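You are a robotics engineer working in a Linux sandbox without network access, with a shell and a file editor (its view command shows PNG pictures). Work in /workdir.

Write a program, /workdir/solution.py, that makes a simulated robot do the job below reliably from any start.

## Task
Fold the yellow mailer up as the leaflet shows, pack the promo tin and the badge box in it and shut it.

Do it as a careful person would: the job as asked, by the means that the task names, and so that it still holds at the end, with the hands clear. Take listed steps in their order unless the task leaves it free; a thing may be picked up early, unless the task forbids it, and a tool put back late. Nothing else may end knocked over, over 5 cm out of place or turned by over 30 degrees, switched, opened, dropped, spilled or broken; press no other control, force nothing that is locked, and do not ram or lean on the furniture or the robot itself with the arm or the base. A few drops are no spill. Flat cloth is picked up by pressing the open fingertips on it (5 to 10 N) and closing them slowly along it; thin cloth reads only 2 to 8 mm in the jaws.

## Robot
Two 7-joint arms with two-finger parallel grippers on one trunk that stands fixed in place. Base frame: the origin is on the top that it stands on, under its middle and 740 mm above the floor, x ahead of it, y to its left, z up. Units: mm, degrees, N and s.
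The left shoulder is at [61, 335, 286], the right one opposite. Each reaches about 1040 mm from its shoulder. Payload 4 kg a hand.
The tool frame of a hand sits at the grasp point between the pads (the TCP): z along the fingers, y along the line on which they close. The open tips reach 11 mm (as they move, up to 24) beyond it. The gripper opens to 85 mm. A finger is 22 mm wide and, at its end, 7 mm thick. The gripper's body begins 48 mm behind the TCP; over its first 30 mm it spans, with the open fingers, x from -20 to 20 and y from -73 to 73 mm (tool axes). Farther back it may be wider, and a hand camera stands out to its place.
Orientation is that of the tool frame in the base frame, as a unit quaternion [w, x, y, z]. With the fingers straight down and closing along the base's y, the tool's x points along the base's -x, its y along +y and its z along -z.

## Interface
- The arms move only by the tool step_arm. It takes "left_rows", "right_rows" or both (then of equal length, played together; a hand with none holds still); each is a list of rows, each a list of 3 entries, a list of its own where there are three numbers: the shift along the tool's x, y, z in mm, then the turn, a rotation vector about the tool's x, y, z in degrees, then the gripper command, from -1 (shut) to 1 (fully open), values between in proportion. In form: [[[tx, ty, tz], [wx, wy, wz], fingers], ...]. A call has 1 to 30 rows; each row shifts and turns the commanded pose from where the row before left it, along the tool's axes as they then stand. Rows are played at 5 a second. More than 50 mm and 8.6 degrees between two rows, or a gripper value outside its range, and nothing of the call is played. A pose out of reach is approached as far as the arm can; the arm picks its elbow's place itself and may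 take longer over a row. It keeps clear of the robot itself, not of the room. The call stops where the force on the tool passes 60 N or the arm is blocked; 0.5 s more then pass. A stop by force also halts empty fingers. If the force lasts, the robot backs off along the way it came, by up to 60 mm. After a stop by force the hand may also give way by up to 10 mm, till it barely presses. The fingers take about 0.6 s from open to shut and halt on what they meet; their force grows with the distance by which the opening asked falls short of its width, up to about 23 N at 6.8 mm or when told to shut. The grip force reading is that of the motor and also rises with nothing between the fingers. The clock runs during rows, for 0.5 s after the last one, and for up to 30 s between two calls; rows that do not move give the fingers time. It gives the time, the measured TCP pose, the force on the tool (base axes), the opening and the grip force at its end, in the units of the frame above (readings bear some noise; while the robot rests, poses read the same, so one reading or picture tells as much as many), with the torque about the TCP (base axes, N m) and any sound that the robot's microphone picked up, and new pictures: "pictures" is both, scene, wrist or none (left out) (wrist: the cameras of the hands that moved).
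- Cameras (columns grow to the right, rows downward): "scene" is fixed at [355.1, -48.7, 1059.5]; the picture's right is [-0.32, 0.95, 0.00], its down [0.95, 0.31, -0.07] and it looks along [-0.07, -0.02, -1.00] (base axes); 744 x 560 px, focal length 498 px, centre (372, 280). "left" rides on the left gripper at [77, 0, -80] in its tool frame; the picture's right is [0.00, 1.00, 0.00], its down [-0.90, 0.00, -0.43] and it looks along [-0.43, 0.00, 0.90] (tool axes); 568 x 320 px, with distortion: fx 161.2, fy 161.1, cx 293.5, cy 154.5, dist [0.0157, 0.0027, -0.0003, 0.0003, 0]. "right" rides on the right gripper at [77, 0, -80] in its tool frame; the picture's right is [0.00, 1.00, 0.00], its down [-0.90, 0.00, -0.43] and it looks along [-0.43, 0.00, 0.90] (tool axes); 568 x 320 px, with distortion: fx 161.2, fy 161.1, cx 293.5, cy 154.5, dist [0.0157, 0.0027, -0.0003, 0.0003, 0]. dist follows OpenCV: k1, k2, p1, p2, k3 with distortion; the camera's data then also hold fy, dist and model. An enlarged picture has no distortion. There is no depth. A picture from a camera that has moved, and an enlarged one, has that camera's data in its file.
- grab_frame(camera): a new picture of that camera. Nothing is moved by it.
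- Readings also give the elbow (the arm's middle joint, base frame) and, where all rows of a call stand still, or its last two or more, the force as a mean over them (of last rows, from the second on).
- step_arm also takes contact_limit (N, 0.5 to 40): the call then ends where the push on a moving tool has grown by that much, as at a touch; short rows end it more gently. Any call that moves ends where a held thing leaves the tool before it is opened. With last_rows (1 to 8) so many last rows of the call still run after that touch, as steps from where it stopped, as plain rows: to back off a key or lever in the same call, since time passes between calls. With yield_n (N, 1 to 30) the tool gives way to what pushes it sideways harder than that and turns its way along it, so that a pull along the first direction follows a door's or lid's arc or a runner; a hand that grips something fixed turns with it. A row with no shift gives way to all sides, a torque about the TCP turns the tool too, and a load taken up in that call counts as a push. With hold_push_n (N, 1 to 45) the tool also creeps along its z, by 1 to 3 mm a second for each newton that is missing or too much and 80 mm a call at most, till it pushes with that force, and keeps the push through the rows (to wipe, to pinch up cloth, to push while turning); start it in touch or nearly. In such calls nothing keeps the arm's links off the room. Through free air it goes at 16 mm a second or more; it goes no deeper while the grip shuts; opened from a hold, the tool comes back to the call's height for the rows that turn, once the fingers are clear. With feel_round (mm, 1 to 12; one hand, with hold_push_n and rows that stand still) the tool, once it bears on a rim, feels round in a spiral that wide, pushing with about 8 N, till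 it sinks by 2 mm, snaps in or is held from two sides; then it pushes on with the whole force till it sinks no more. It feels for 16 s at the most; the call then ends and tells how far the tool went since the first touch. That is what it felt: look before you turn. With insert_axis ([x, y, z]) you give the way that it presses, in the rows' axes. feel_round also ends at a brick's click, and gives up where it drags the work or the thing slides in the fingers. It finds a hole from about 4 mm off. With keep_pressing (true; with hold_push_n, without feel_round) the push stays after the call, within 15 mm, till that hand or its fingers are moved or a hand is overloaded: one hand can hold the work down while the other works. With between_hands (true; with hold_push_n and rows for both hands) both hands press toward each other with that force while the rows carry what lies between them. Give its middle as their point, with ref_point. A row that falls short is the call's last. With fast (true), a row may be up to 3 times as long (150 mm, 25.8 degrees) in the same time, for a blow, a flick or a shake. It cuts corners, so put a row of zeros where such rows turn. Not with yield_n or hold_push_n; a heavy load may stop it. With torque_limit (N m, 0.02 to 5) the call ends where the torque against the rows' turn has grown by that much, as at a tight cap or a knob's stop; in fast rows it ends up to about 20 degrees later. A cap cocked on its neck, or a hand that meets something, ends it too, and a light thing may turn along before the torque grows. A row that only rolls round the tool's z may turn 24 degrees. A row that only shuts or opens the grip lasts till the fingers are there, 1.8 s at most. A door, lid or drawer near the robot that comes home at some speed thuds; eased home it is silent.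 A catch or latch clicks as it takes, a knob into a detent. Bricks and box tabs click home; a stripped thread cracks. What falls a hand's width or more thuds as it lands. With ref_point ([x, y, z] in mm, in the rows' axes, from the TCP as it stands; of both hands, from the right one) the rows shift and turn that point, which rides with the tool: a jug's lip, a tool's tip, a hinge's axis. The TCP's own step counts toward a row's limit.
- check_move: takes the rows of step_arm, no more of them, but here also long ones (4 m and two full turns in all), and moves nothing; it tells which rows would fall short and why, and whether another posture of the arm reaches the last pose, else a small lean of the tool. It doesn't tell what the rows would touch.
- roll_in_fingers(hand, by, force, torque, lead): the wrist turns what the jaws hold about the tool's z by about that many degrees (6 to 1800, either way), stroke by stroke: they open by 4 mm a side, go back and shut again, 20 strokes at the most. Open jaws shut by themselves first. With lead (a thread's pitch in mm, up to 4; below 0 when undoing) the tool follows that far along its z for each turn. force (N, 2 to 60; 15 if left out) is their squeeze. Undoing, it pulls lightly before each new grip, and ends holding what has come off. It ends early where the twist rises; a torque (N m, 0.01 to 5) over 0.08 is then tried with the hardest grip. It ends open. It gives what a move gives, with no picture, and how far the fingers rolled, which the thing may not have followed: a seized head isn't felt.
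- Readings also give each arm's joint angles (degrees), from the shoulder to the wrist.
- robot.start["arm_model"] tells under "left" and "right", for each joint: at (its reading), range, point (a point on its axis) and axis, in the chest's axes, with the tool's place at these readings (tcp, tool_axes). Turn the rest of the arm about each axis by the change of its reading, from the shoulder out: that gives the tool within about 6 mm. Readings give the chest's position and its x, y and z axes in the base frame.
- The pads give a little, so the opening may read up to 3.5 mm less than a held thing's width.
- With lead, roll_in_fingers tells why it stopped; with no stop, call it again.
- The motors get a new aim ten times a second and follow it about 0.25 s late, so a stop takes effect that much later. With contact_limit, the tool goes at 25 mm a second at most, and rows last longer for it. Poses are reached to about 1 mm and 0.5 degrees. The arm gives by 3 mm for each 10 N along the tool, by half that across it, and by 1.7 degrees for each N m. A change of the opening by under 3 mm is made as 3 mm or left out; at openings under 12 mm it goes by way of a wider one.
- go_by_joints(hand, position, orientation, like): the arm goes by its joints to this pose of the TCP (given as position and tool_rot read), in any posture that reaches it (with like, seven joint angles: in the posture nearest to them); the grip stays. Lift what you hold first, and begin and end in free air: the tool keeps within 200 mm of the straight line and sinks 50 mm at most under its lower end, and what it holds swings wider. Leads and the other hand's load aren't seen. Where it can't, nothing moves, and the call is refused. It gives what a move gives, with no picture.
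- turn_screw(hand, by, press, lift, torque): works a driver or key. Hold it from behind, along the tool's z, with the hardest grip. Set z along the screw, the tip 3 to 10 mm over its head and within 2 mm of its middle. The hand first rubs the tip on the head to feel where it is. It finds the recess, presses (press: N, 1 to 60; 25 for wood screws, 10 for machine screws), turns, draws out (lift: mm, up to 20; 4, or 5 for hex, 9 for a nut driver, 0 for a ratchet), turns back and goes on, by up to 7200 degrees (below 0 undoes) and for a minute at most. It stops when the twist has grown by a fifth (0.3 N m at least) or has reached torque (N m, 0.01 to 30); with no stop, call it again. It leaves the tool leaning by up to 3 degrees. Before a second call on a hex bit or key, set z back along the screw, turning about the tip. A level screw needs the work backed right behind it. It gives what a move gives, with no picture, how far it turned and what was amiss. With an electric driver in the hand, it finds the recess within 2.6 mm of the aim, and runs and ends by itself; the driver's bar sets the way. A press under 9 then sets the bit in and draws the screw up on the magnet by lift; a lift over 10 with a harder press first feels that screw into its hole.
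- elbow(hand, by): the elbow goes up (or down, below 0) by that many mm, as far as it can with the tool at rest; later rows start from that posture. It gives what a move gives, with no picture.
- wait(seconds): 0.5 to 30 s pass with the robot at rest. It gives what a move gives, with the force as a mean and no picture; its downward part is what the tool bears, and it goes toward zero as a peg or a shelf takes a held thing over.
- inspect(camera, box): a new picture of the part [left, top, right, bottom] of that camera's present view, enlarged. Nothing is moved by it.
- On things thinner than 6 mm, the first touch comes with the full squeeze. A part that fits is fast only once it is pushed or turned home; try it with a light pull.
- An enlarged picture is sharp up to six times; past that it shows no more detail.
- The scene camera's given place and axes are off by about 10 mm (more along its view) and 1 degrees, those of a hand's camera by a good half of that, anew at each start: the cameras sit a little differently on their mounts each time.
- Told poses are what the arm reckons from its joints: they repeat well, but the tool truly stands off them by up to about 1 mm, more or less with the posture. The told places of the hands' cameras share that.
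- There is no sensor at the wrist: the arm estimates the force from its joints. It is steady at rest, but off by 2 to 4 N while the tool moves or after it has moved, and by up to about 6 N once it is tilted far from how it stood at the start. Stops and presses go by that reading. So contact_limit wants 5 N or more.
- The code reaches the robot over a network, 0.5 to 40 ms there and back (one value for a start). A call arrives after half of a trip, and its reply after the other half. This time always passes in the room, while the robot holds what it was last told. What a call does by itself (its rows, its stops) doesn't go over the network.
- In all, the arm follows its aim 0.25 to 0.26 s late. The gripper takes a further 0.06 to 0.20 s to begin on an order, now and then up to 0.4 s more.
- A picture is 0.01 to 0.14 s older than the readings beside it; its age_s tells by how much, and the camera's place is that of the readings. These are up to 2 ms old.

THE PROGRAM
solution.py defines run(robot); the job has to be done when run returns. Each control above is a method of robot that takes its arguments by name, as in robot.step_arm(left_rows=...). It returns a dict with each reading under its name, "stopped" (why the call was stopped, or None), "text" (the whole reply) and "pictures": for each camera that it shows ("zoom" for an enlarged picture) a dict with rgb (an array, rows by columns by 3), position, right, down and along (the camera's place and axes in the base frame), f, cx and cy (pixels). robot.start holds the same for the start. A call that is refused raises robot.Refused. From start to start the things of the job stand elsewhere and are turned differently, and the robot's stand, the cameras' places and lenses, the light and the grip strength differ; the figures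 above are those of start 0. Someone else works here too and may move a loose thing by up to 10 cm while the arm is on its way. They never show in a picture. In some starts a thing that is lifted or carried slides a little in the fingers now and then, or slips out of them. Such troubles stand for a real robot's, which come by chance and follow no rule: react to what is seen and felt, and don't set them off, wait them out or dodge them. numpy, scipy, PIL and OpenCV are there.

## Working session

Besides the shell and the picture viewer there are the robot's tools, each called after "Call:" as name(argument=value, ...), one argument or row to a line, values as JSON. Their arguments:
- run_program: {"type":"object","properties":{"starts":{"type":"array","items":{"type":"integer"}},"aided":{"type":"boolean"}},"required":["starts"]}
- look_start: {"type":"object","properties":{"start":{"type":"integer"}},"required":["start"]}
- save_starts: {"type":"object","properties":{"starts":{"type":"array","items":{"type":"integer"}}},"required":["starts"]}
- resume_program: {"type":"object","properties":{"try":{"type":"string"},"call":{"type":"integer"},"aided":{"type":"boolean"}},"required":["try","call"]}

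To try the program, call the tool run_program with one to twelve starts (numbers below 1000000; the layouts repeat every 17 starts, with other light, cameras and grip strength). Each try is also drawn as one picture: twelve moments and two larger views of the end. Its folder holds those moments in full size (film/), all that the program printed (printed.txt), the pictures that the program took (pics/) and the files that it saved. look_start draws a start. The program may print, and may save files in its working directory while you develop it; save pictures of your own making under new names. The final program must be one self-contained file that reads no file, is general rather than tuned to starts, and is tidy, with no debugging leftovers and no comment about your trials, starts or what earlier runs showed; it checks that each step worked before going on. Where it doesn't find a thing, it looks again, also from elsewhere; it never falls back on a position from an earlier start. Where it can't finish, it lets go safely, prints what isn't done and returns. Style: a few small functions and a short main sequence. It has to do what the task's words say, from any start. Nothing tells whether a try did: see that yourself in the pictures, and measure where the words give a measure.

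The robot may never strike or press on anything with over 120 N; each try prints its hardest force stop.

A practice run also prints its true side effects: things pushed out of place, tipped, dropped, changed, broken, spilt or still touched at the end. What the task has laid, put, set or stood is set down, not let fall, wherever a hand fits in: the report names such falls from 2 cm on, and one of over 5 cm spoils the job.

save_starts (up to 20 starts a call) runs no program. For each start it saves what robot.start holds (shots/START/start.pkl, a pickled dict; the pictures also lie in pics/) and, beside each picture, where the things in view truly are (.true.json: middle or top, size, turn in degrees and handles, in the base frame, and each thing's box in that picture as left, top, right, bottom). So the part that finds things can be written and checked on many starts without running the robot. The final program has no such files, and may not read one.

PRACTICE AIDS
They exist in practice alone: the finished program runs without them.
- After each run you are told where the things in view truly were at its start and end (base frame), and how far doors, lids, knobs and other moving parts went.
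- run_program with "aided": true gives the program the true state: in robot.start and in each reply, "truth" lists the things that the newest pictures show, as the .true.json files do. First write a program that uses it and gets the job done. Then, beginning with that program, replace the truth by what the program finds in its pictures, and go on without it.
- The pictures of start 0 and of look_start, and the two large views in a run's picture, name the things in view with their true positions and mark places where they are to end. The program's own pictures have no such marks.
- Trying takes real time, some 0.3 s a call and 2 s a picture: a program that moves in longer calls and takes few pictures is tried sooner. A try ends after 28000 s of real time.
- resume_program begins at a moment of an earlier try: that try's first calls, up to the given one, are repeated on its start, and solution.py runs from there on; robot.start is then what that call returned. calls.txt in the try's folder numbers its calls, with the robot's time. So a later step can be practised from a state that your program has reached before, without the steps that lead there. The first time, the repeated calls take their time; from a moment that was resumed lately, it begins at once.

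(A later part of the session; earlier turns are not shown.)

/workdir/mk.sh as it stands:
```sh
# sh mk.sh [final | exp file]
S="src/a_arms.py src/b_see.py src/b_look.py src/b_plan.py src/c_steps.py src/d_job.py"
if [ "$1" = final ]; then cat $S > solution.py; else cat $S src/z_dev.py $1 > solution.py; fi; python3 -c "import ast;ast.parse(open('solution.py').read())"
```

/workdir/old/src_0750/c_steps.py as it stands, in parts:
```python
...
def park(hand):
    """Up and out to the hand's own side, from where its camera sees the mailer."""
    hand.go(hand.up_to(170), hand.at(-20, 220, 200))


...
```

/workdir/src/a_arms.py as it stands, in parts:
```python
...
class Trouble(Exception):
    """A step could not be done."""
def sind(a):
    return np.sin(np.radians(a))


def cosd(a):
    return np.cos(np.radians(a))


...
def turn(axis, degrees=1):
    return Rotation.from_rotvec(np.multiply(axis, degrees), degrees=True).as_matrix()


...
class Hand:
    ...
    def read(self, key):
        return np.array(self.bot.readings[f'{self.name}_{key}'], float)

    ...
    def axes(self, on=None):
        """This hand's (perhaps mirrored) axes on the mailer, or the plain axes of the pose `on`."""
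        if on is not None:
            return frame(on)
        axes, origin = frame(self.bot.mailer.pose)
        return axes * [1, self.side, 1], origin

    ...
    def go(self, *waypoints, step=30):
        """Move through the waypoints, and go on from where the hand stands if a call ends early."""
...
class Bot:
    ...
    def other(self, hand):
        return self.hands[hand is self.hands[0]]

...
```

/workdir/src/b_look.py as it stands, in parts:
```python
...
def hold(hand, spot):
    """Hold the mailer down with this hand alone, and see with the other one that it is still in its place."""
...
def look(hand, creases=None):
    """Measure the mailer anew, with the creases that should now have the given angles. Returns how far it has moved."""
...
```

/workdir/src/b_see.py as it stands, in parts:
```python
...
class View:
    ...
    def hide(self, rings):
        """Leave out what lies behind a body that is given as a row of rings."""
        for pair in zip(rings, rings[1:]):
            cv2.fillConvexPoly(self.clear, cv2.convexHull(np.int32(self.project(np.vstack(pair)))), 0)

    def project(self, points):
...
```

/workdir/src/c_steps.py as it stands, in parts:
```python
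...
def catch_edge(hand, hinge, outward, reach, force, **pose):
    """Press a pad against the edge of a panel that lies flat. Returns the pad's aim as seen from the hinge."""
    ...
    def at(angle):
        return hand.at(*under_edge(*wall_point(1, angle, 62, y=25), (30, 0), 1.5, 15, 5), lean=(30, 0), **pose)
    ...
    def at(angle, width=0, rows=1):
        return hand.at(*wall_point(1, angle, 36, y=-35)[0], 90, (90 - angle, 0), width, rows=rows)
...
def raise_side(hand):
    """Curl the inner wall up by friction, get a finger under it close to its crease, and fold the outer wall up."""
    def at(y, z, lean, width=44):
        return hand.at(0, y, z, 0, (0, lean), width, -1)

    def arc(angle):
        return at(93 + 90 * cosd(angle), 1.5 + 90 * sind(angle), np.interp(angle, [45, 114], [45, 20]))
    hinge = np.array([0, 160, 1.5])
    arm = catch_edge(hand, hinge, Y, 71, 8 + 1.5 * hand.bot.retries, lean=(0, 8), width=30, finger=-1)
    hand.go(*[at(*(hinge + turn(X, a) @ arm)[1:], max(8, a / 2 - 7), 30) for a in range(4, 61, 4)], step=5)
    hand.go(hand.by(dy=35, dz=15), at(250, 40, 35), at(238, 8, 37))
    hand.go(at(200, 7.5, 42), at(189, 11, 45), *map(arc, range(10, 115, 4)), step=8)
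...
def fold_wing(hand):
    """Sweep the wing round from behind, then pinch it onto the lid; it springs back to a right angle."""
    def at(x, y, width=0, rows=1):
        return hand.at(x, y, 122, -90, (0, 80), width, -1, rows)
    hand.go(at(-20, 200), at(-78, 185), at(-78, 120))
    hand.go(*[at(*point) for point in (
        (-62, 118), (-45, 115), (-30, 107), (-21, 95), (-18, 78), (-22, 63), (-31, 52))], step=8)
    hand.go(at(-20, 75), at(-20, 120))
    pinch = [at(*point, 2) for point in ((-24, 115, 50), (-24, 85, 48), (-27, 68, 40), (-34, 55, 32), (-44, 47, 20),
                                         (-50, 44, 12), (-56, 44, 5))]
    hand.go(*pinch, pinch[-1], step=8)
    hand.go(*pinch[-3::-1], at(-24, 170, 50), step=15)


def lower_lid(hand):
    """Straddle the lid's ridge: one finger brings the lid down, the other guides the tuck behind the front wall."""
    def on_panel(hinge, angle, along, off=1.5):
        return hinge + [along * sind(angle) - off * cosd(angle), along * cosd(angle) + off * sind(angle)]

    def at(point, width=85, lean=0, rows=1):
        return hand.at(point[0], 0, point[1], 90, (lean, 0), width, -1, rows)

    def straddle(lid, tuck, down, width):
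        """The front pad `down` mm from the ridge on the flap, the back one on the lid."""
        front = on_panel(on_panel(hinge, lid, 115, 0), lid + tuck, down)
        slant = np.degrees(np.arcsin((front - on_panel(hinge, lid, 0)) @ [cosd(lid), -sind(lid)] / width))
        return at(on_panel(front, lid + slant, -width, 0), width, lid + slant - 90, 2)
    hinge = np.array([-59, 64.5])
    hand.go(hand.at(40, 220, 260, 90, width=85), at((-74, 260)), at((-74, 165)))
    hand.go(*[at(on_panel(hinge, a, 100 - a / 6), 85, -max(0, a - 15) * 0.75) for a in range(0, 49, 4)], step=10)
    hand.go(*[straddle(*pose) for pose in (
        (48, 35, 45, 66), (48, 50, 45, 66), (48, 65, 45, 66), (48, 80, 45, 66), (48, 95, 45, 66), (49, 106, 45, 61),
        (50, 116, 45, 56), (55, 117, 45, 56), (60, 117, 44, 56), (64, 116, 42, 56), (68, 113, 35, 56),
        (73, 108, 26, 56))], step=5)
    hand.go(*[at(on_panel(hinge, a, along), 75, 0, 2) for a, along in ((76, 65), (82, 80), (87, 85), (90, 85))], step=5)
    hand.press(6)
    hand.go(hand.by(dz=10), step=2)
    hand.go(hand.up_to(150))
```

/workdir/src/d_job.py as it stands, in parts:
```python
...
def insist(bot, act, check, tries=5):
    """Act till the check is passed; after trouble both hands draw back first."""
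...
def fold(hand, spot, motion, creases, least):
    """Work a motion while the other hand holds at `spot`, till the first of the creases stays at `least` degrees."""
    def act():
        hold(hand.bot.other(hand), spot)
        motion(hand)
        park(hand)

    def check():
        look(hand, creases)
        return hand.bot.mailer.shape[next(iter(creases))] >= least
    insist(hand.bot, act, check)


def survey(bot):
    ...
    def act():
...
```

Call:
resume_program(
  try="062_start62",
  call=112,
  aided=true,
)

```text
start 62: the program ran to its end; ended at 309 s after 36 calls; force stops 0; side effects: mailer is still touched; picture: runs/064_start62/film.png
truly, at the start (base frame, mm): yellow mailer middle [212.0, -87.0, 2.0], turned 120.0 degrees; promo tin middle [250.0, 265.0, 10.0], turned 152.0 degrees; yellow mailer inside top [209.0, -89.0, 3.0], turned 120.0 degrees; badge box middle [204.0, -335.0, 10.0], turned -37.0 degrees; yellow mailer front wall middle [291.0, -42.0, 2.0], turned to 0.0 degrees (shut 90.0, open 0.0); yellow mailer right front ear middle [232.0, 58.0, 2.0], turned to -0.0 degrees (shut 90.0, open 0.0); yellow mailer left front ear middle [348.0, -143.0, 2.0], turned to -0.0 degrees (shut 90.0, open 0.0); yellow mailer left inner wall middle [309.0, -255.0, 2.0], turned to 0.0 degrees (shut 90.0, open 0.0); yellow mailer left wall top middle [292.0, -226.0, 2.0], turned to 0.0 degrees (shut 90.0, open 0.0); yellow mailer right outer wall middle [150.0, 21.0, 2.0], turned to -0.0 degrees (shut 90.0, open 0.0); yellow mailer right wall top middle [133.0, 52.0, 2.0], turned to 0.0 degrees (shut 90.0, open 0.0); yellow mailer left outer wall middle [275.0, -195.0, 2.0], turned to -0.0 degrees (shut 90.0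, open 0.0)
truly, at the end (base frame, mm): yellow mailer middle [287.0, -54.0, 2.0], turned -87.0 degrees; promo tin middle [250.0, 265.0, 10.0], turned 152.0 degrees; yellow mailer inside top [291.0, -54.0, 3.0], turned -87.0 degrees; badge box middle [204.0, -335.0, 10.0], turned -37.0 degrees; yellow mailer left outer wall middle [281.0, 60.0, 26.0], turned to 49.2 degrees (shut 90.0, open 0.0); yellow mailer left front ear middle [222.0, 34.0, 42.0], turned to 87.8 degrees (shut 90.0, open 0.0); yellow mailer left back ear middle [348.0, 42.0, 41.0], turned to 82.9 degrees (shut 90.0, open 0.0); yellow mailer front wall middle [207.0, -58.0, 25.0], turned to 47.7 degrees (shut 90.0, open 0.0); yellow mailer left wall top middle [280.0, 82.0, 52.0], turned to 1.4 degrees (shut 90.0, open 0.0); yellow mailer back wall middle [370.0, -50.0, 21.0], turned to 38.3 degrees (shut 90.0, open 0.0); yellow mailer left inner wall middle [279.0, 93.0, 84.0], turned to 23.1 degrees (shut 90.0, open 0.0); yellow mailer right front ear middle [231.0, -148.0, 42.0], turned to 88.2 degrees (shut 90.0, open 0.0); yellow mailer right back ear middle [358.0, -144.0, 41.0], turned to 82.4 degrees (shut 90.0, open 0.0); yellow mailer lid middle [440.0, -47.0, 76.0], turned to -0.1 degrees (shut 90.0, open 0.0); yellow mailer left lid wing middle [435.0, 59.0, 76.0], turned to 0.1 degrees (shut 90.0, open 0.0); yellow mailer right outer wall middle [293.0, -179.0, 2.0], turned to 0.2 degrees (shut 90.0, open 0.0)
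truly, parts that move: yellow mailer front wall turns from 90 (shut) to 0 (open) degrees: 0 at the start, 0 to 47.7 on the way, 47.7 at the end; yellow mailer right front ear turns from 90 (shut) to 0 (open) degrees: -0 at the start, -0 to 88.3 on the way, 88.2 at the end; yellow mailer left front ear turns from 90 (shut) to 0 (open) degrees: -0 at the start, -0 to 87.8 on the way, 87.8 at the end; yellow mailer left inner wall turns from 90 (shut) to 0 (open) degrees: 0 at the start, 0 to 23.1 on the way, 23.1 at the end; yellow mailer left wall top turns from 90 (shut) to 0 (open) degrees: 0 at the start, 0 to 1.4 on the way, 1.4 at the end; yellow mailer right outer wall turns from 90 (shut) to 0 (open) degrees: -0 at the start, -0 to 1.1 on the way, 0.2 at the end; yellow mailer right wall top turns from 90 (shut) to 0 (open) degrees: 0 at the start, 0 to 18.6 on the way, 4.3 at the end; yellow mailer left outer wall turns from 90 (shut) to 0 (open) degrees: -0 at the start, -0 to 49.4 on the way, 49.2 at the end
```

```bash
cd /workdir && cut -c1-200 runs/064_start62/log.txt | tail -24
```

```text
#3 hold+7 L[0.4 45.9 6.0] F[-1.3 -0.8 0.0]  E[-0.5 0.9 -1.7 -0.2 0.2 -0.2]  M[-2,0,2|-0|0] 
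#7 hold+8 L[0.5 45.7 2.6] F[-1.1 1.6 26.3]  E[1.4 -2.4 10.5 -0.2 -0.3 0.3] bear True M[-2,0,2|-0|0] 
== #8 shot0 mailer q0.97 err[-1.0 -0.4 -0.1] lbe82 rbe80 lfe88 rfe89 liw12/23 low53 bw38 fw47
#9 run+7 R[-30.1 219.1 4.4] F[1.8 1.3 0.1] w29.9 (26) E[-0.9 -0.1 0.1 -0.0 0.3 -0.0]   
#13 run+7 R[-30.6 219.1 2.4] F[3.4 1.0 5.3] w29.9 (26) E[-0.4 -0.1 2.5 -0.1 0.0 0.1] bear True  
#19 run+7 R[-30.6 212.0 2.2] F[3.2 9.0 5.9] w30.7 (26) E[-0.6 -3.8 2.2 -0.2 -0.0 0.8] bear True  
stance [327.2 -264.6 2.2 182.6 0.4 -7.2] aim [327.8 -260.8 -0.0 182.9 0.4 -8.0] [-0.40830122 63.21875034 -2.91      ]
#20 run+10 R[-30.7 211.9 4.3] F[2.0 8.5 -0.7] w30.7 (26) E[-0.1 -3.6 -0.1 -0.1 0.1 0.7]   
#21 run+10 R[-30.8 211.5 9.2] F[1.8 7.5 -0.9] w30.7 (26) E[-0.0 -3.4 0.4 -0.2 0.1 0.7]  rwt=3 
#22 run+10 R[-30.7 211.0 13.5] F[1.2 6.8 -1.7] w30.7 (26) E[-0.1 -3.5 0.3 -0.2 0.1 0.7]  riw=4 
#23 run+10 R[-30.9 209.9 17.8] F[1.8 6.8 -1.5] w30.7 (26) E[0.1 -3.2 0.3 -0.2 0.1 0.7]  rwt=6 
#24 run+10 R[-30.7 208.9 22.6] F[-0.0 5.8 -1.2] w30.7 (26) E[-0.1 -3.5 0.8 -0.2 -0.0 0.7]  riw=8 
#25 run+10 R[-30.7 207.3 26.9] F[0.7 7.2 -0.2] w30.7 (26) E[-0.1 -3.4 1.0 -0.1 0.1 0.7]  rwt=10 
#26 run+10 R[-30.7 205.2 30.8] F[0.3 7.3 -0.1] w30.7 (26) E[-0.1 -3.0 0.8 -0.1 0.1 0.7]  riw=12 
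#27 run+10 R[-30.6 203.1 35.4] F[-0.3 7.3 0.2] w30.7 (26) E[-0.2 -2.9 1.2 -0.2 0.1 0.4]  rwt=15 
#28 run+10 R[-30.7 201.1 39.2] F[0.6 6.7 0.2] w30.7 (26) E[-0.2 -3.1 0.7 -0.2 0.1 0.4]  riw=17 
#29 run+10 R[-30.9 198.3 44.2] F[1.4 5.5 -0.2] w30.7 (26) E[0.1 -2.7 1.6 -0.3 -0.0 0.4]  riw=19 rwt=18 
#30 run+10 R[-30.8 196.0 47.9] F[2.1 4.9 0.1] w30.4 (26) E[-0.0 -3.1 1.4 -0.5 0.0 0.4]  riw=23 
#31 run+10 R[-30.9 192.5 52.4] F[1.0 5.7 0.1] w30.7 (26) E[0.0 -2.6 2.2 -0.1 0.4 0.4]  riw=27 
#32 run+10 R[-30.9 189.4 55.8] F[2.3 5.8 2.6] w30.7 (26) E[0.1 -2.6 2.0 -0.3 -0.2 0.4]  riw=31 
#33 run+10 R[-30.8 186.3 59.0] F[4.4 5.1 3.1] w30.4 (26) E[-0.0 -2.8 2.0 -0.4 0.3 0.2]  riw=35 
#34 run+10 R[-30.9 182.7 62.4] F[3.8 4.5 2.7] w30.4 (26) E[-0.0 -2.7 2.4 -0.4 0.1 0.3]  riw=39 
#35 run+11 R[-30.6 215.3 75.6] F[0.9 -0.7 -1.9] w29.9 (26) E[-0.4 -0.3 0.6 -0.4 0.0 -0.4]  riw=14 rwt=4 
#36 park+5 R[-19.7 220.5 200.8] F[0.4 -0.0 -0.9] (26) E[-0.3 -0.5 1.1 -0.0 0.5 -0.2]   
```

```bash
cd /workdir && grep -h -E "raise_side\+(9|10) " runs/06[12]_start*/log.txt | sed -E 's/F\[.*\] w[0-9.]+ //; s/M\[.*//' | cut -c1-100 | head -40
```

```text
#105 raise_side+9 L[0.8 176.5 56.0] (24)  liw=25 low=14 lwt=14 
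#106 raise_side+10 L[1.6 218.6 19.6] (24)  liw=8 low=0 lwt=1 
#128 raise_side+9 R[1.0 179.6 60.8] (26)  riw=44 rwt=15 
#129 raise_side+10 R[1.1 218.3 19.3] (25)  riw=17 rwt=3 
#104 raise_side+9 L[-0.5 179.8 57.0] (29)  liw=51 lwt=8 
#105 raise_side+10 L[-0.3 219.2 17.9] (29)  liw=21 lwt=0 
#130 raise_side+9 R[-0.0 181.3 57.3] (28)  riw=51 rwt=5 
#131 raise_side+10 R[0.6 220.2 17.8] (28)  riw=21 rwt=-0 
#105 raise_side+9 L[0.3 179.7 59.0] (28)  liw=51 lwt=11 
#106 raise_side+10 L[0.4 220.8 17.7] (28)  liw=22 lwt=0 
#130 raise_side+9 R[2.7 180.0 59.4] (24)  riw=50 rwt=9 
#131 raise_side+10 R[3.3 218.7 19.4] (24)  riw=20 rwt=-0 
#106 raise_side+9 L[0.0 176.9 58.7] (28)  liw=36 low=8 lwt=15 
#107 raise_side+10 L[0.2 217.0 18.8] (28)  liw=16 low=0 lwt=4 
#126 raise_side+9 R[1.9 175.8 56.1] (27)  riw=42 row=7 rwt=9 
#127 raise_side+10 R[1.7 218.7 16.7] (27)  riw=20 row=0 rwt=0 
#103 raise_side+9 L[-0.4 179.9 57.4] (25)  liw=52 lwt=4 
#104 raise_side+10 L[-0.0 218.9 18.6] (25)  liw=22 lwt=-0 
#127 raise_side+9 R[0.8 181.8 57.8] (28)  riw=57 
#128 raise_side+10 R[1.0 220.5 16.2] (28)  riw=24 
#104 raise_side+9 L[0.6 179.0 57.3] (29)  liw=51 lwt=8 
#105 raise_side+10 L[0.2 219.5 18.2] (29)  liw=21 lwt=0 
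#131 raise_side+9 R[0.8 181.1 57.4] (28)  riw=52 rwt=4 
#132 raise_side+10 R[0.5 219.3 18.0] (28)  riw=22 rwt=-0 
#103 raise_side+9 L[0.7 180.5 59.0] (27)  liw=48 lwt=13 
#104 raise_side+10 L[-0.3 221.1 17.9] (26)  liw=20 lwt=1 
#129 raise_side+9 R[3.2 180.1 58.2] (26)  riw=51 rwt=9 
#130 raise_side+10 R[3.6 218.3 18.0] (27)  riw=21 rwt=0 
#107 raise_side+9 L[1.6 179.0 53.9] (26)  liw=38 low=7 lwt=10 
#108 raise_side+10 L[1.6 222.5 18.7] (26)  liw=17 low=0 lwt=0 
#129 raise_side+9 R[1.9 178.7 59.4] (28)  riw=51 rwt=7 
#130 raise_side+10 R[2.1 218.1 17.5] (28)  riw=21 rwt=0 
#108 raise_side+9 L[1.8 177.4 54.3] (30)  liw=37 low=8 lwt=10 
#109 raise_side+10 L[2.9 219.3 18.9] (29)  liw=17 low=0 lwt=0 
#135 raise_side+9 R[0.4 180.2 59.2] (28)  riw=44 rwt=13 
#136 raise_side+10 R[1.1 218.7 17.7] (28)  riw=17 rwt=1 
#107 raise_side+9 L[1.4 181.1 58.8] (26)  liw=40 low=5 lwt=14 
#108 raise_side+10 L[2.0 220.2 18.1] (27)  liw=17 low=0 lwt=2 
#132 raise_side+9 R[-0.7 180.3 58.0] (29)  riw=49 rwt=7 
#133 raise_side+10 R[-0.1 219.1 16.8] (29)  riw=20 rwt=-0 
```

```bash
cd /workdir && grep -n -E "JUMP" runs/062_start66/log.txt | head -5 | cut -c1-200; grep -n -B3 -A1 "JUMP promo" runs/062_start66/log.txt | head -12 | cut -c1-200; awk '/CHECKPOINT.*pack/{n++} n>=1' runs/062_start66/log.txt | head -16 | cut -c1-200; python3 ov.py 062_start66 26 27 26r 27r
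```

```text
35:   JUMP yellow mailer [189.0, -40.0, 2.0] 70.0 -> [275.0, -77.0, 2.0] -36.0
36:   JUMP yellow mailer [275.0, -77.0, 2.0] -36.0 -> [277.0, 34.0, 2.0] -90.0
37:   JUMP promo tin [229.0, 286.0, 10.0] 167.0 -> [235.0, 308.0, 10.0] -179.0
34-#46 drag+10 L[59.4 -34.2 37.0] F[1.1 -1.0 0.4] w2.7   fw=89 M[0,-1,2|-0|1] 
35-   JUMP yellow mailer [189.0, -40.0, 2.0] 70.0 -> [275.0, -77.0, 2.0] -36.0
36-   JUMP yellow mailer [275.0, -77.0, 2.0] -36.0 -> [277.0, 34.0, 2.0] -90.0
37:   JUMP promo tin [229.0, 286.0, 10.0] 167.0 -> [235.0, 308.0, 10.0] -179.0
38-#48 drag+14 L[59.0 -36.8 36.4] F[-0.1 0.4 -0.7] w2.7   M[-0,-4,2|0|0] 
CHECKPOINT 213 pack
#214 pick+7 L[50.6 251.9 104.8] F[-0.7 0.8 -1.7] w80.6   M[-2,3,2|1|0] 
== #215 shot26 promo tin q1.00 err[0.2 1.3 -0.8]
#216 pick+7 L[45.0 273.5 102.3] F[-0.6 -1.4 -1.3] w80.6   M[-2,3,2|1|0] 
== #217 shot27 promo tin q0.00 err[0.2 1.3 -0.8]
== #217 shot27 promo tin q0.00 err[0.2 1.3 -0.8]
== #217 shot27 promo tin q0.00 err[0.2 1.3 -0.8]
LET GO None
#218 park+5 L[-17.7 221.6 197.2] F[-0.9 -1.2 -2.0]   M[-2,3,2|1|0] 
#219 park+5 R[-18.8 220.0 199.1] F[0.7 0.3 -0.2]   M[-2,3,2|1|0] 
#220 look_round+3 L[-17.2 220.9 307.9] F[0.2 -1.1 -1.0]   M[-2,3,2|1|0] 
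#221 overview+4 L[23.1 -44.7 307.3] F[0.7 -0.7 -1.8]   M[-2,3,2|1|0] 
#223 overview+4 L[-1.3 -75.1 308.3] F[1.3 -0.7 -0.6]   M[-2,3,2|1|0] 
#225 overview+4 L[31.8 175.4 307.2] F[-0.5 -0.1 -0.7]   M[-2,3,2|1|0] 
== #226 shot30 promo tin q0.98 err[-0.4 2.2 0.0]
#228 park+5 L[-17.3 222.0 197.4] F[0.6 -0.5 -1.5]   M[-2,3,2|1|0] 
```

View /workdir/pics/s.png

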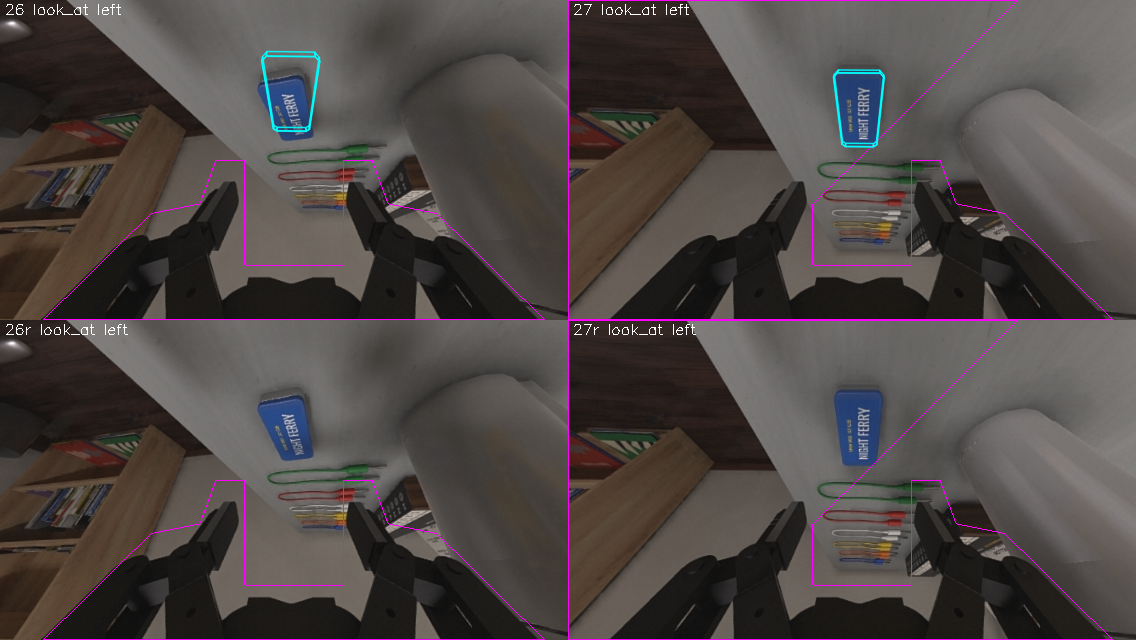

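```bash
cd /workdir && grep -h -E "fold_wing\+(4|10) " runs/06[12]_start*/log.txt runs/058*/log.txt | grep -o -E "fold_wing\+[0-9]+|F\[[^]]*\]( w[0-9.]+)?" | paste - - | sort | awk '{printf "%s | ", $0} NR%3==0 {print ""}'; echo; grep -h -E "lower_lid\+(15|16|20) " runs/06[12]_start*/log.txt runs/058*/log.txt | grep -o -E "lower_lid\+[0-9]+|F\[[^]]*\]( w[0-9.]+)?" | paste - - | sort | awk '{printf "%s | ", $0} NR%3==0 {print ""}'
```

```text
fold_wing+10	F[-0.4 8.2 1.5] w8.1 | fold_wing+10	F[-0.5 4.5 3.1] w8.4 | fold_wing+10	F[-0.6 -0.6 -0.6] w48.4 | 
fold_wing+10	F[-0.6 -1.9 0.4] w51.3 | fold_wing+10	F[-0.7 -0.5 1.0] w50.8 | fold_wing+10	F[-1.4 -0.7 1.3] w8.5 | 
fold_wing+10	F[-2.3 -1.2 1.8] w48.4 | fold_wing+10	F[-2.4 0.4 -2.2] w48.8 | fold_wing+10	F[-3.2 1.0 2.8] w48.4 | 
fold_wing+10	F[-3.4 6.2 0.7] w8.2 | fold_wing+10	F[-3.5 -0.3 2.8] w48.4 | fold_wing+10	F[-3.5 -4.4 -0.5] w48.4 | 
fold_wing+10	F[-3.6 5.6 -0.4] w8.0 | fold_wing+10	F[-4.8 -0.1 0.6] w48.3 | fold_wing+10	F[-6.3 -1.2 1.5] w8.7 | 
fold_wing+10	F[0.1 -2.7 4.7] w50.9 | fold_wing+10	F[0.3 -2.4 0.7] w48.8 | fold_wing+10	F[0.5 -1.8 -0.3] w8.1 | 
fold_wing+10	F[0.8 17.7 -1.0] w32.8 | fold_wing+10	F[0.8 7.9 -1.4] w8.2 | fold_wing+10	F[1.1 7.1 -0.7] w8.2 | 
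fold_wing+10	F[1.3 -1.4 1.4] w48.3 | fold_wing+10	F[1.4 -2.0 -0.1] w51.2 | fold_wing+10	F[1.5 -1.7 0.3] w51.3 | 
fold_wing+10	F[1.8 -3.5 -2.0] w51.2 | fold_wing+10	F[1.8 2.6 0.2] w48.3 | fold_wing+10	F[2.1 4.8 -0.5] w7.9 | 
fold_wing+10	F[3.8 6.8 -1.8] w7.9 | fold_wing+10	F[4.3 0.6 0.6] w50.8 | fold_wing+10	F[4.3 1.6 -2.3] w48.3 | 
fold_wing+4	F[-0.3 2.7 -0.9] | fold_wing+4	F[-0.4 -1.4 2.8] | fold_wing+4	F[-0.5 2.5 0.5] | 
fold_wing+4	F[-0.8 -2.3 -1.5] | fold_wing+4	F[-0.9 -1.1 1.1] | fold_wing+4	F[-1.0 -0.7 0.9] | 
fold_wing+4	F[-1.0 0.4 -2.3] | fold_wing+4	F[-1.4 1.3 0.3] | fold_wing+4	F[-1.5 0.3 -1.3] | 
fold_wing+4	F[-2.4 -0.7 1.4] | fold_wing+4	F[-2.6 -1.9 0.4] | fold_wing+4	F[-3.0 0.8 3.8] | 
fold_wing+4	F[-3.3 -0.8 3.7] | fold_wing+4	F[-3.3 13.7 0.4] | fold_wing+4	F[-4.0 0.5 0.2] | 
fold_wing+4	F[-4.7 -0.6 -1.5] | fold_wing+4	F[-5.4 -3.3 2.6] | fold_wing+4	F[0.0 -1.2 1.7] | 
fold_wing+4	F[0.4 1.2 1.1] | fold_wing+4	F[0.8 3.4 0.2] | fold_wing+4	F[0.9 -0.8 -0.9] | 
fold_wing+4	F[1.1 0.3 -0.3] | fold_wing+4	F[1.5 0.8 1.4] | fold_wing+4	F[1.9 2.1 -1.5] | 
fold_wing+4	F[2.4 0.3 0.1] | fold_wing+4	F[2.6 -0.3 1.4] | fold_wing+4	F[2.7 2.6 3.5] | 
fold_wing+4	F[3.1 -1.2 -0.8] | fold_wing+4	F[3.1 16.8 0.6] | fold_wing+4	F[4.3 2.0 -1.9] | 

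lower_lid+15	F[-1.0 1.4 3.4] w85.2 | lower_lid+15	F[-1.5 -0.2 1.0] w85.3 | lower_lid+15	F[-1.5 -0.4 3.5] w85.1 | 
lower_lid+15	F[-1.7 -1.0 2.3] w85.1 | lower_lid+15	F[-1.8 -1.0 4.8] w85.5 | lower_lid+15	F[-14.4 13.6 32.5] w87.8 | 
lower_lid+15	F[-2.1 0.5 3.6] w85.5 | lower_lid+15	F[-2.7 -1.4 5.0] w85.3 | lower_lid+15	F[-2.9 -0.9 1.2] w85.1 | 
lower_lid+15	F[-3.8 0.8 2.7] w85.3 | lower_lid+15	F[-8.6 4.9 14.4] w83.5 | lower_lid+15	F[0.0 1.2 0.6] w85.2 | 
lower_lid+15	F[0.1 -1.2 4.4] w85.3 | lower_lid+15	F[0.4 0.3 3.0] w85.3 | lower_lid+15	F[0.6 1.9 3.1] w85.3 | 
lower_lid+15	F[0.9 -1.5 3.0] w85.5 | lower_lid+16	F[-0.9 -0.7 7.3] w56.1 | lower_lid+16	F[-0.9 2.0 6.4] w57.4 | 
lower_lid+16	F[0.3 0.6 6.7] w58.0 | lower_lid+16	F[0.4 -1.8 6.0] w57.4 | lower_lid+16	F[0.6 1.6 9.5] w66.3 | 
lower_lid+16	F[1.1 0.2 5.3] w56.8 | lower_lid+16	F[1.2 -0.5 3.2] w57.5 | lower_lid+16	F[1.2 -1.7 4.8] w56.5 | 
lower_lid+16	F[1.3 -0.4 3.9] w57.3 | lower_lid+16	F[1.3 0.7 6.9] w57.1 | lower_lid+16	F[1.3 2.3 4.3] w57.5 | 
lower_lid+16	F[1.4 -1.3 5.5] w57.8 | lower_lid+16	F[1.4 1.3 4.5] w65.5 | lower_lid+16	F[2.0 0.1 6.9] w57.7 | 
lower_lid+16	F[2.3 1.0 4.3] w56.3 | lower_lid+16	F[2.8 -1.1 5.4] w57.5 | lower_lid+20	F[-0.0 -1.1 4.4] w75.9 | 
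lower_lid+20	F[-0.1 0.7 4.1] w75.6 | lower_lid+20	F[-0.3 -0.7 2.5] w75.9 | lower_lid+20	F[-0.3 -0.9 5.4] w75.7 | 
lower_lid+20	F[-0.8 -0.3 0.1] w85.2 | lower_lid+20	F[-1.1 -0.8 4.0] w75.6 | lower_lid+20	F[-1.1 -1.4 2.2] w75.6 | 
lower_lid+20	F[-1.3 0.9 3.0] w75.3 | lower_lid+20	F[-1.6 -1.5 2.6] w75.2 | lower_lid+20	F[-1.9 -0.4 3.0] w75.2 | 
lower_lid+20	F[-3.1 -0.6 3.4] w74.8 | lower_lid+20	F[0.1 -0.7 2.9] w75.2 | lower_lid+20	F[0.2 0.5 1.1] w75.1 | 
lower_lid+20	F[0.3 -1.7 2.5] w75.2 | 
```

```bash
cd /workdir && cp -r src old/v062 && python3 - <<'E'
def sub(f,a,b):
    s=open(f).read(); assert s.count(a)==1,(f,a,s.count(a)); open(f,'w').write(s.replace(a,b))
sub('src/b_see.py',"""        for pair in zip(rings, rings[1:]):
            cv2.fillConvexPoly(self.clear, cv2.convexHull(np.int32(self.project(np.vstack(pair)))), 0)
""","""        for points in map(np.vstack, zip(rings, rings[1:])):
            if ((points - self.eye) @ self.axes[:, 2] > 0.3 * np.linalg.norm(points - self.eye, axis=1)).any():
                cv2.fillConvexPoly(self.clear, cv2.convexHull(np.int32(self.project(points))), 0)
""")
sub('src/c_steps.py',"""    def at(y, z, lean, width=44):
        return hand.at(0, y, z, 0, (0, lean), width, -1)

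    def arc(angle):
        return at(93 + 90 * cosd(angle), 1.5 + 90 * sind(angle), np.interp(angle, [45, 114], [45, 20]))
    hinge = np.array([0, 160, 1.5])
    arm = catch_edge(hand, hinge, Y, 71, 8 + 1.5 * hand.bot.retries, lean=(0, 8), width=30, finger=-1)
    hand.go(*[at(*(hinge + turn(X, a) @ arm)[1:], max(8, a / 2 - 7), 30) for a in range(4, 61, 4)], step=5)
""","""    def at(y, z, lean, width=44, x=0):
        return hand.at(x, y, z, 0, (0, lean), width, -1)

    def arc(angle):
        return at(93 + 90 * cosd(angle), 1.5 + 90 * sind(angle), np.interp(angle, [45, 114], [45, 20]))
    retries = hand.bot.retries
    hinge = np.array([0 if retries % 2 else -31, 160, 1.5])  # at a tab, or else between the two
    arm = catch_edge(hand, hinge, Y, 74, 8 + 1.5 * retries, lean=(0, 8), width=30, finger=-1)
    hand.go(*[at(*(hinge + turn(X, a) @ arm)[1:], max(8, a / 2 - 7), 30, hinge[0]) for a in range(4, 65, 4)], step=5)
""")
sub('src/c_steps.py',"""    hand.go(at(-20, 200), at(-78, 185), at(-78, 120))
    hand.go(*[at(*point) for point in (
        (-62, 118),""","""    hand.go(at(-20, 200), at(-88, 185), at(-88, 120))
    hand.go(*[at(*point) for point in (
        (-62, 118),""")
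sub('src/c_steps.py',"""    hand.go(*pinch, pinch[-1], step=8)
    hand.go(*pinch[-3::-1], at(-24, 170, 50), step=15)
""","""    hand.go(*pinch, pinch[-1], step=8)
    pinched = hand.read('width')
    hand.go(*pinch[-3::-1], at(-24, 170, 50), step=15)
    if not 5 < pinched < 14:
        raise Trouble('the wing did not fold onto the lid')
""")
sub('src/c_steps.py',"""for a in range(0, 49, 4)], step=10)
""","""for a in range(0, 49, 4)], step=10)
    if np.linalg.norm(hand.read('wrist_force')) > 25:
        raise Trouble('the lid is caught')
""")
sub('src/d_job.py',"""    def act():
        hold(hand.bot.other(hand), spot)
        motion(hand)
        park(hand)

    def check():
        look(hand, creases)
""","""    def act():
        expected.update({crease: hand.bot.mailer.shape[crease] for crease in creases})
        hold(hand.bot.other(hand), spot)
        motion(hand)
        park(hand)
        expected.update(creases)

    def check():
        look(hand, expected)
""")
sub('src/d_job.py',""">= least
    insist(hand.bot, act, check)
""",""">= least
    expected = {}
    insist(hand.bot, act, check)
""")
E
grep -l -F "F[-8.6 4.9 14.4]" runs/0[56]*/log.txt; grep -l -F "F[-3.3 13.7 0.4]" runs/0[56]*/log.txt;  grep -h -B12 -A6 -F "F[-8.6 4.9 14.4]" runs/0[56]*/log.txt | cut -c1-170; sh mk.sh
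```

```text
runs/062_start51/log.txt
runs/061_start19/log.txt
#333 park+5 R[-20.8 220.2 195.7] F[-0.6 0.6 -0.1]   M[0,15,2|-1|0] 
== #334 shot52 mailer q0.87 err[-1.1 0.2 -0.1] llw96/57 rlw93 lid10 tf97/84
== #334 shot52 mailer q0.85 err[-1.4 0.0 -0.1] llw96/57 rlw94 lid10 tf89/84
#335 park+5 R[-20.3 219.2 196.1] F[0.1 0.1 -1.0]    
CHECK FAILED
#336 hold+7 L[5.4 87.8 80.0] F[3.8 -0.2 0.4]    
#340 hold+8 L[5.3 88.3 76.5] F[5.1 0.9 24.7]  bear True  
== #341 shot53 mailer q0.91 err[-0.1 -0.6 -0.1] llw96/57 rlw96/91 lid11 tf90/84
#342 lower_lid+14 R[-30.4 0.3 147.6] F[-0.7 0.4 0.8] w85.0 (24)  tf=99 J[39, 24, -17, 105, 9, 53, 171]
   JUMP yellow mailer [293.0, 6.0, 2.0] -130.0 -> [266.0, 37.0, 2.0] -154.0
   JUMP promo tin [318.0, 45.0, 13.0] 51.0 -> [305.0, 63.0, 13.0] 26.0
   JUMP badge box [261.0, -26.0, 13.0] -132.0 -> [223.0, 21.0, 13.0] -156.0
#343 lower_lid+15 R[48.3 0.6 132.9] F[-8.6 4.9 14.4] w83.5 (22)  llw=54 lid=24 tf=84 M[41,-7,2|-24|0] J[11, 35, -48, 108, 3, 45, 175]
   JUMP badge box [223.0, 21.0, 13.0] -156.0 -> [217.0, 33.0, 13.0] -160.0
   ! t787.9 stopped in row 23 (right hand): the force on the tool passed its limit at 68 N (the readings are from after the stop); t 
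#344 lower_lid+16 R[16.0 -3.0 103.7] F[1.4 1.3 4.5] w65.5  TROUBLE llw=51 tf=158 M[51,-11,2|-28|0] 
LET GO Trouble('the right hand was stopped in row 23 (right hand): the force on the tool passed its limit at 68 N (the readings are from after the stop); the commanded po
#345 let_go+11 R[15.3 -2.8 105.1] F[1.6 0.6 1.4] w85.0 (23)  lid=11 tf=120 M[51,-11,2|-28|0] 
#346 let_go+12 R[40.9 -1.6 187.9] F[0.3 -0.8 -1.6] w85.0 (23)  tf=77 M[51,-11,2|-28|0] 
```

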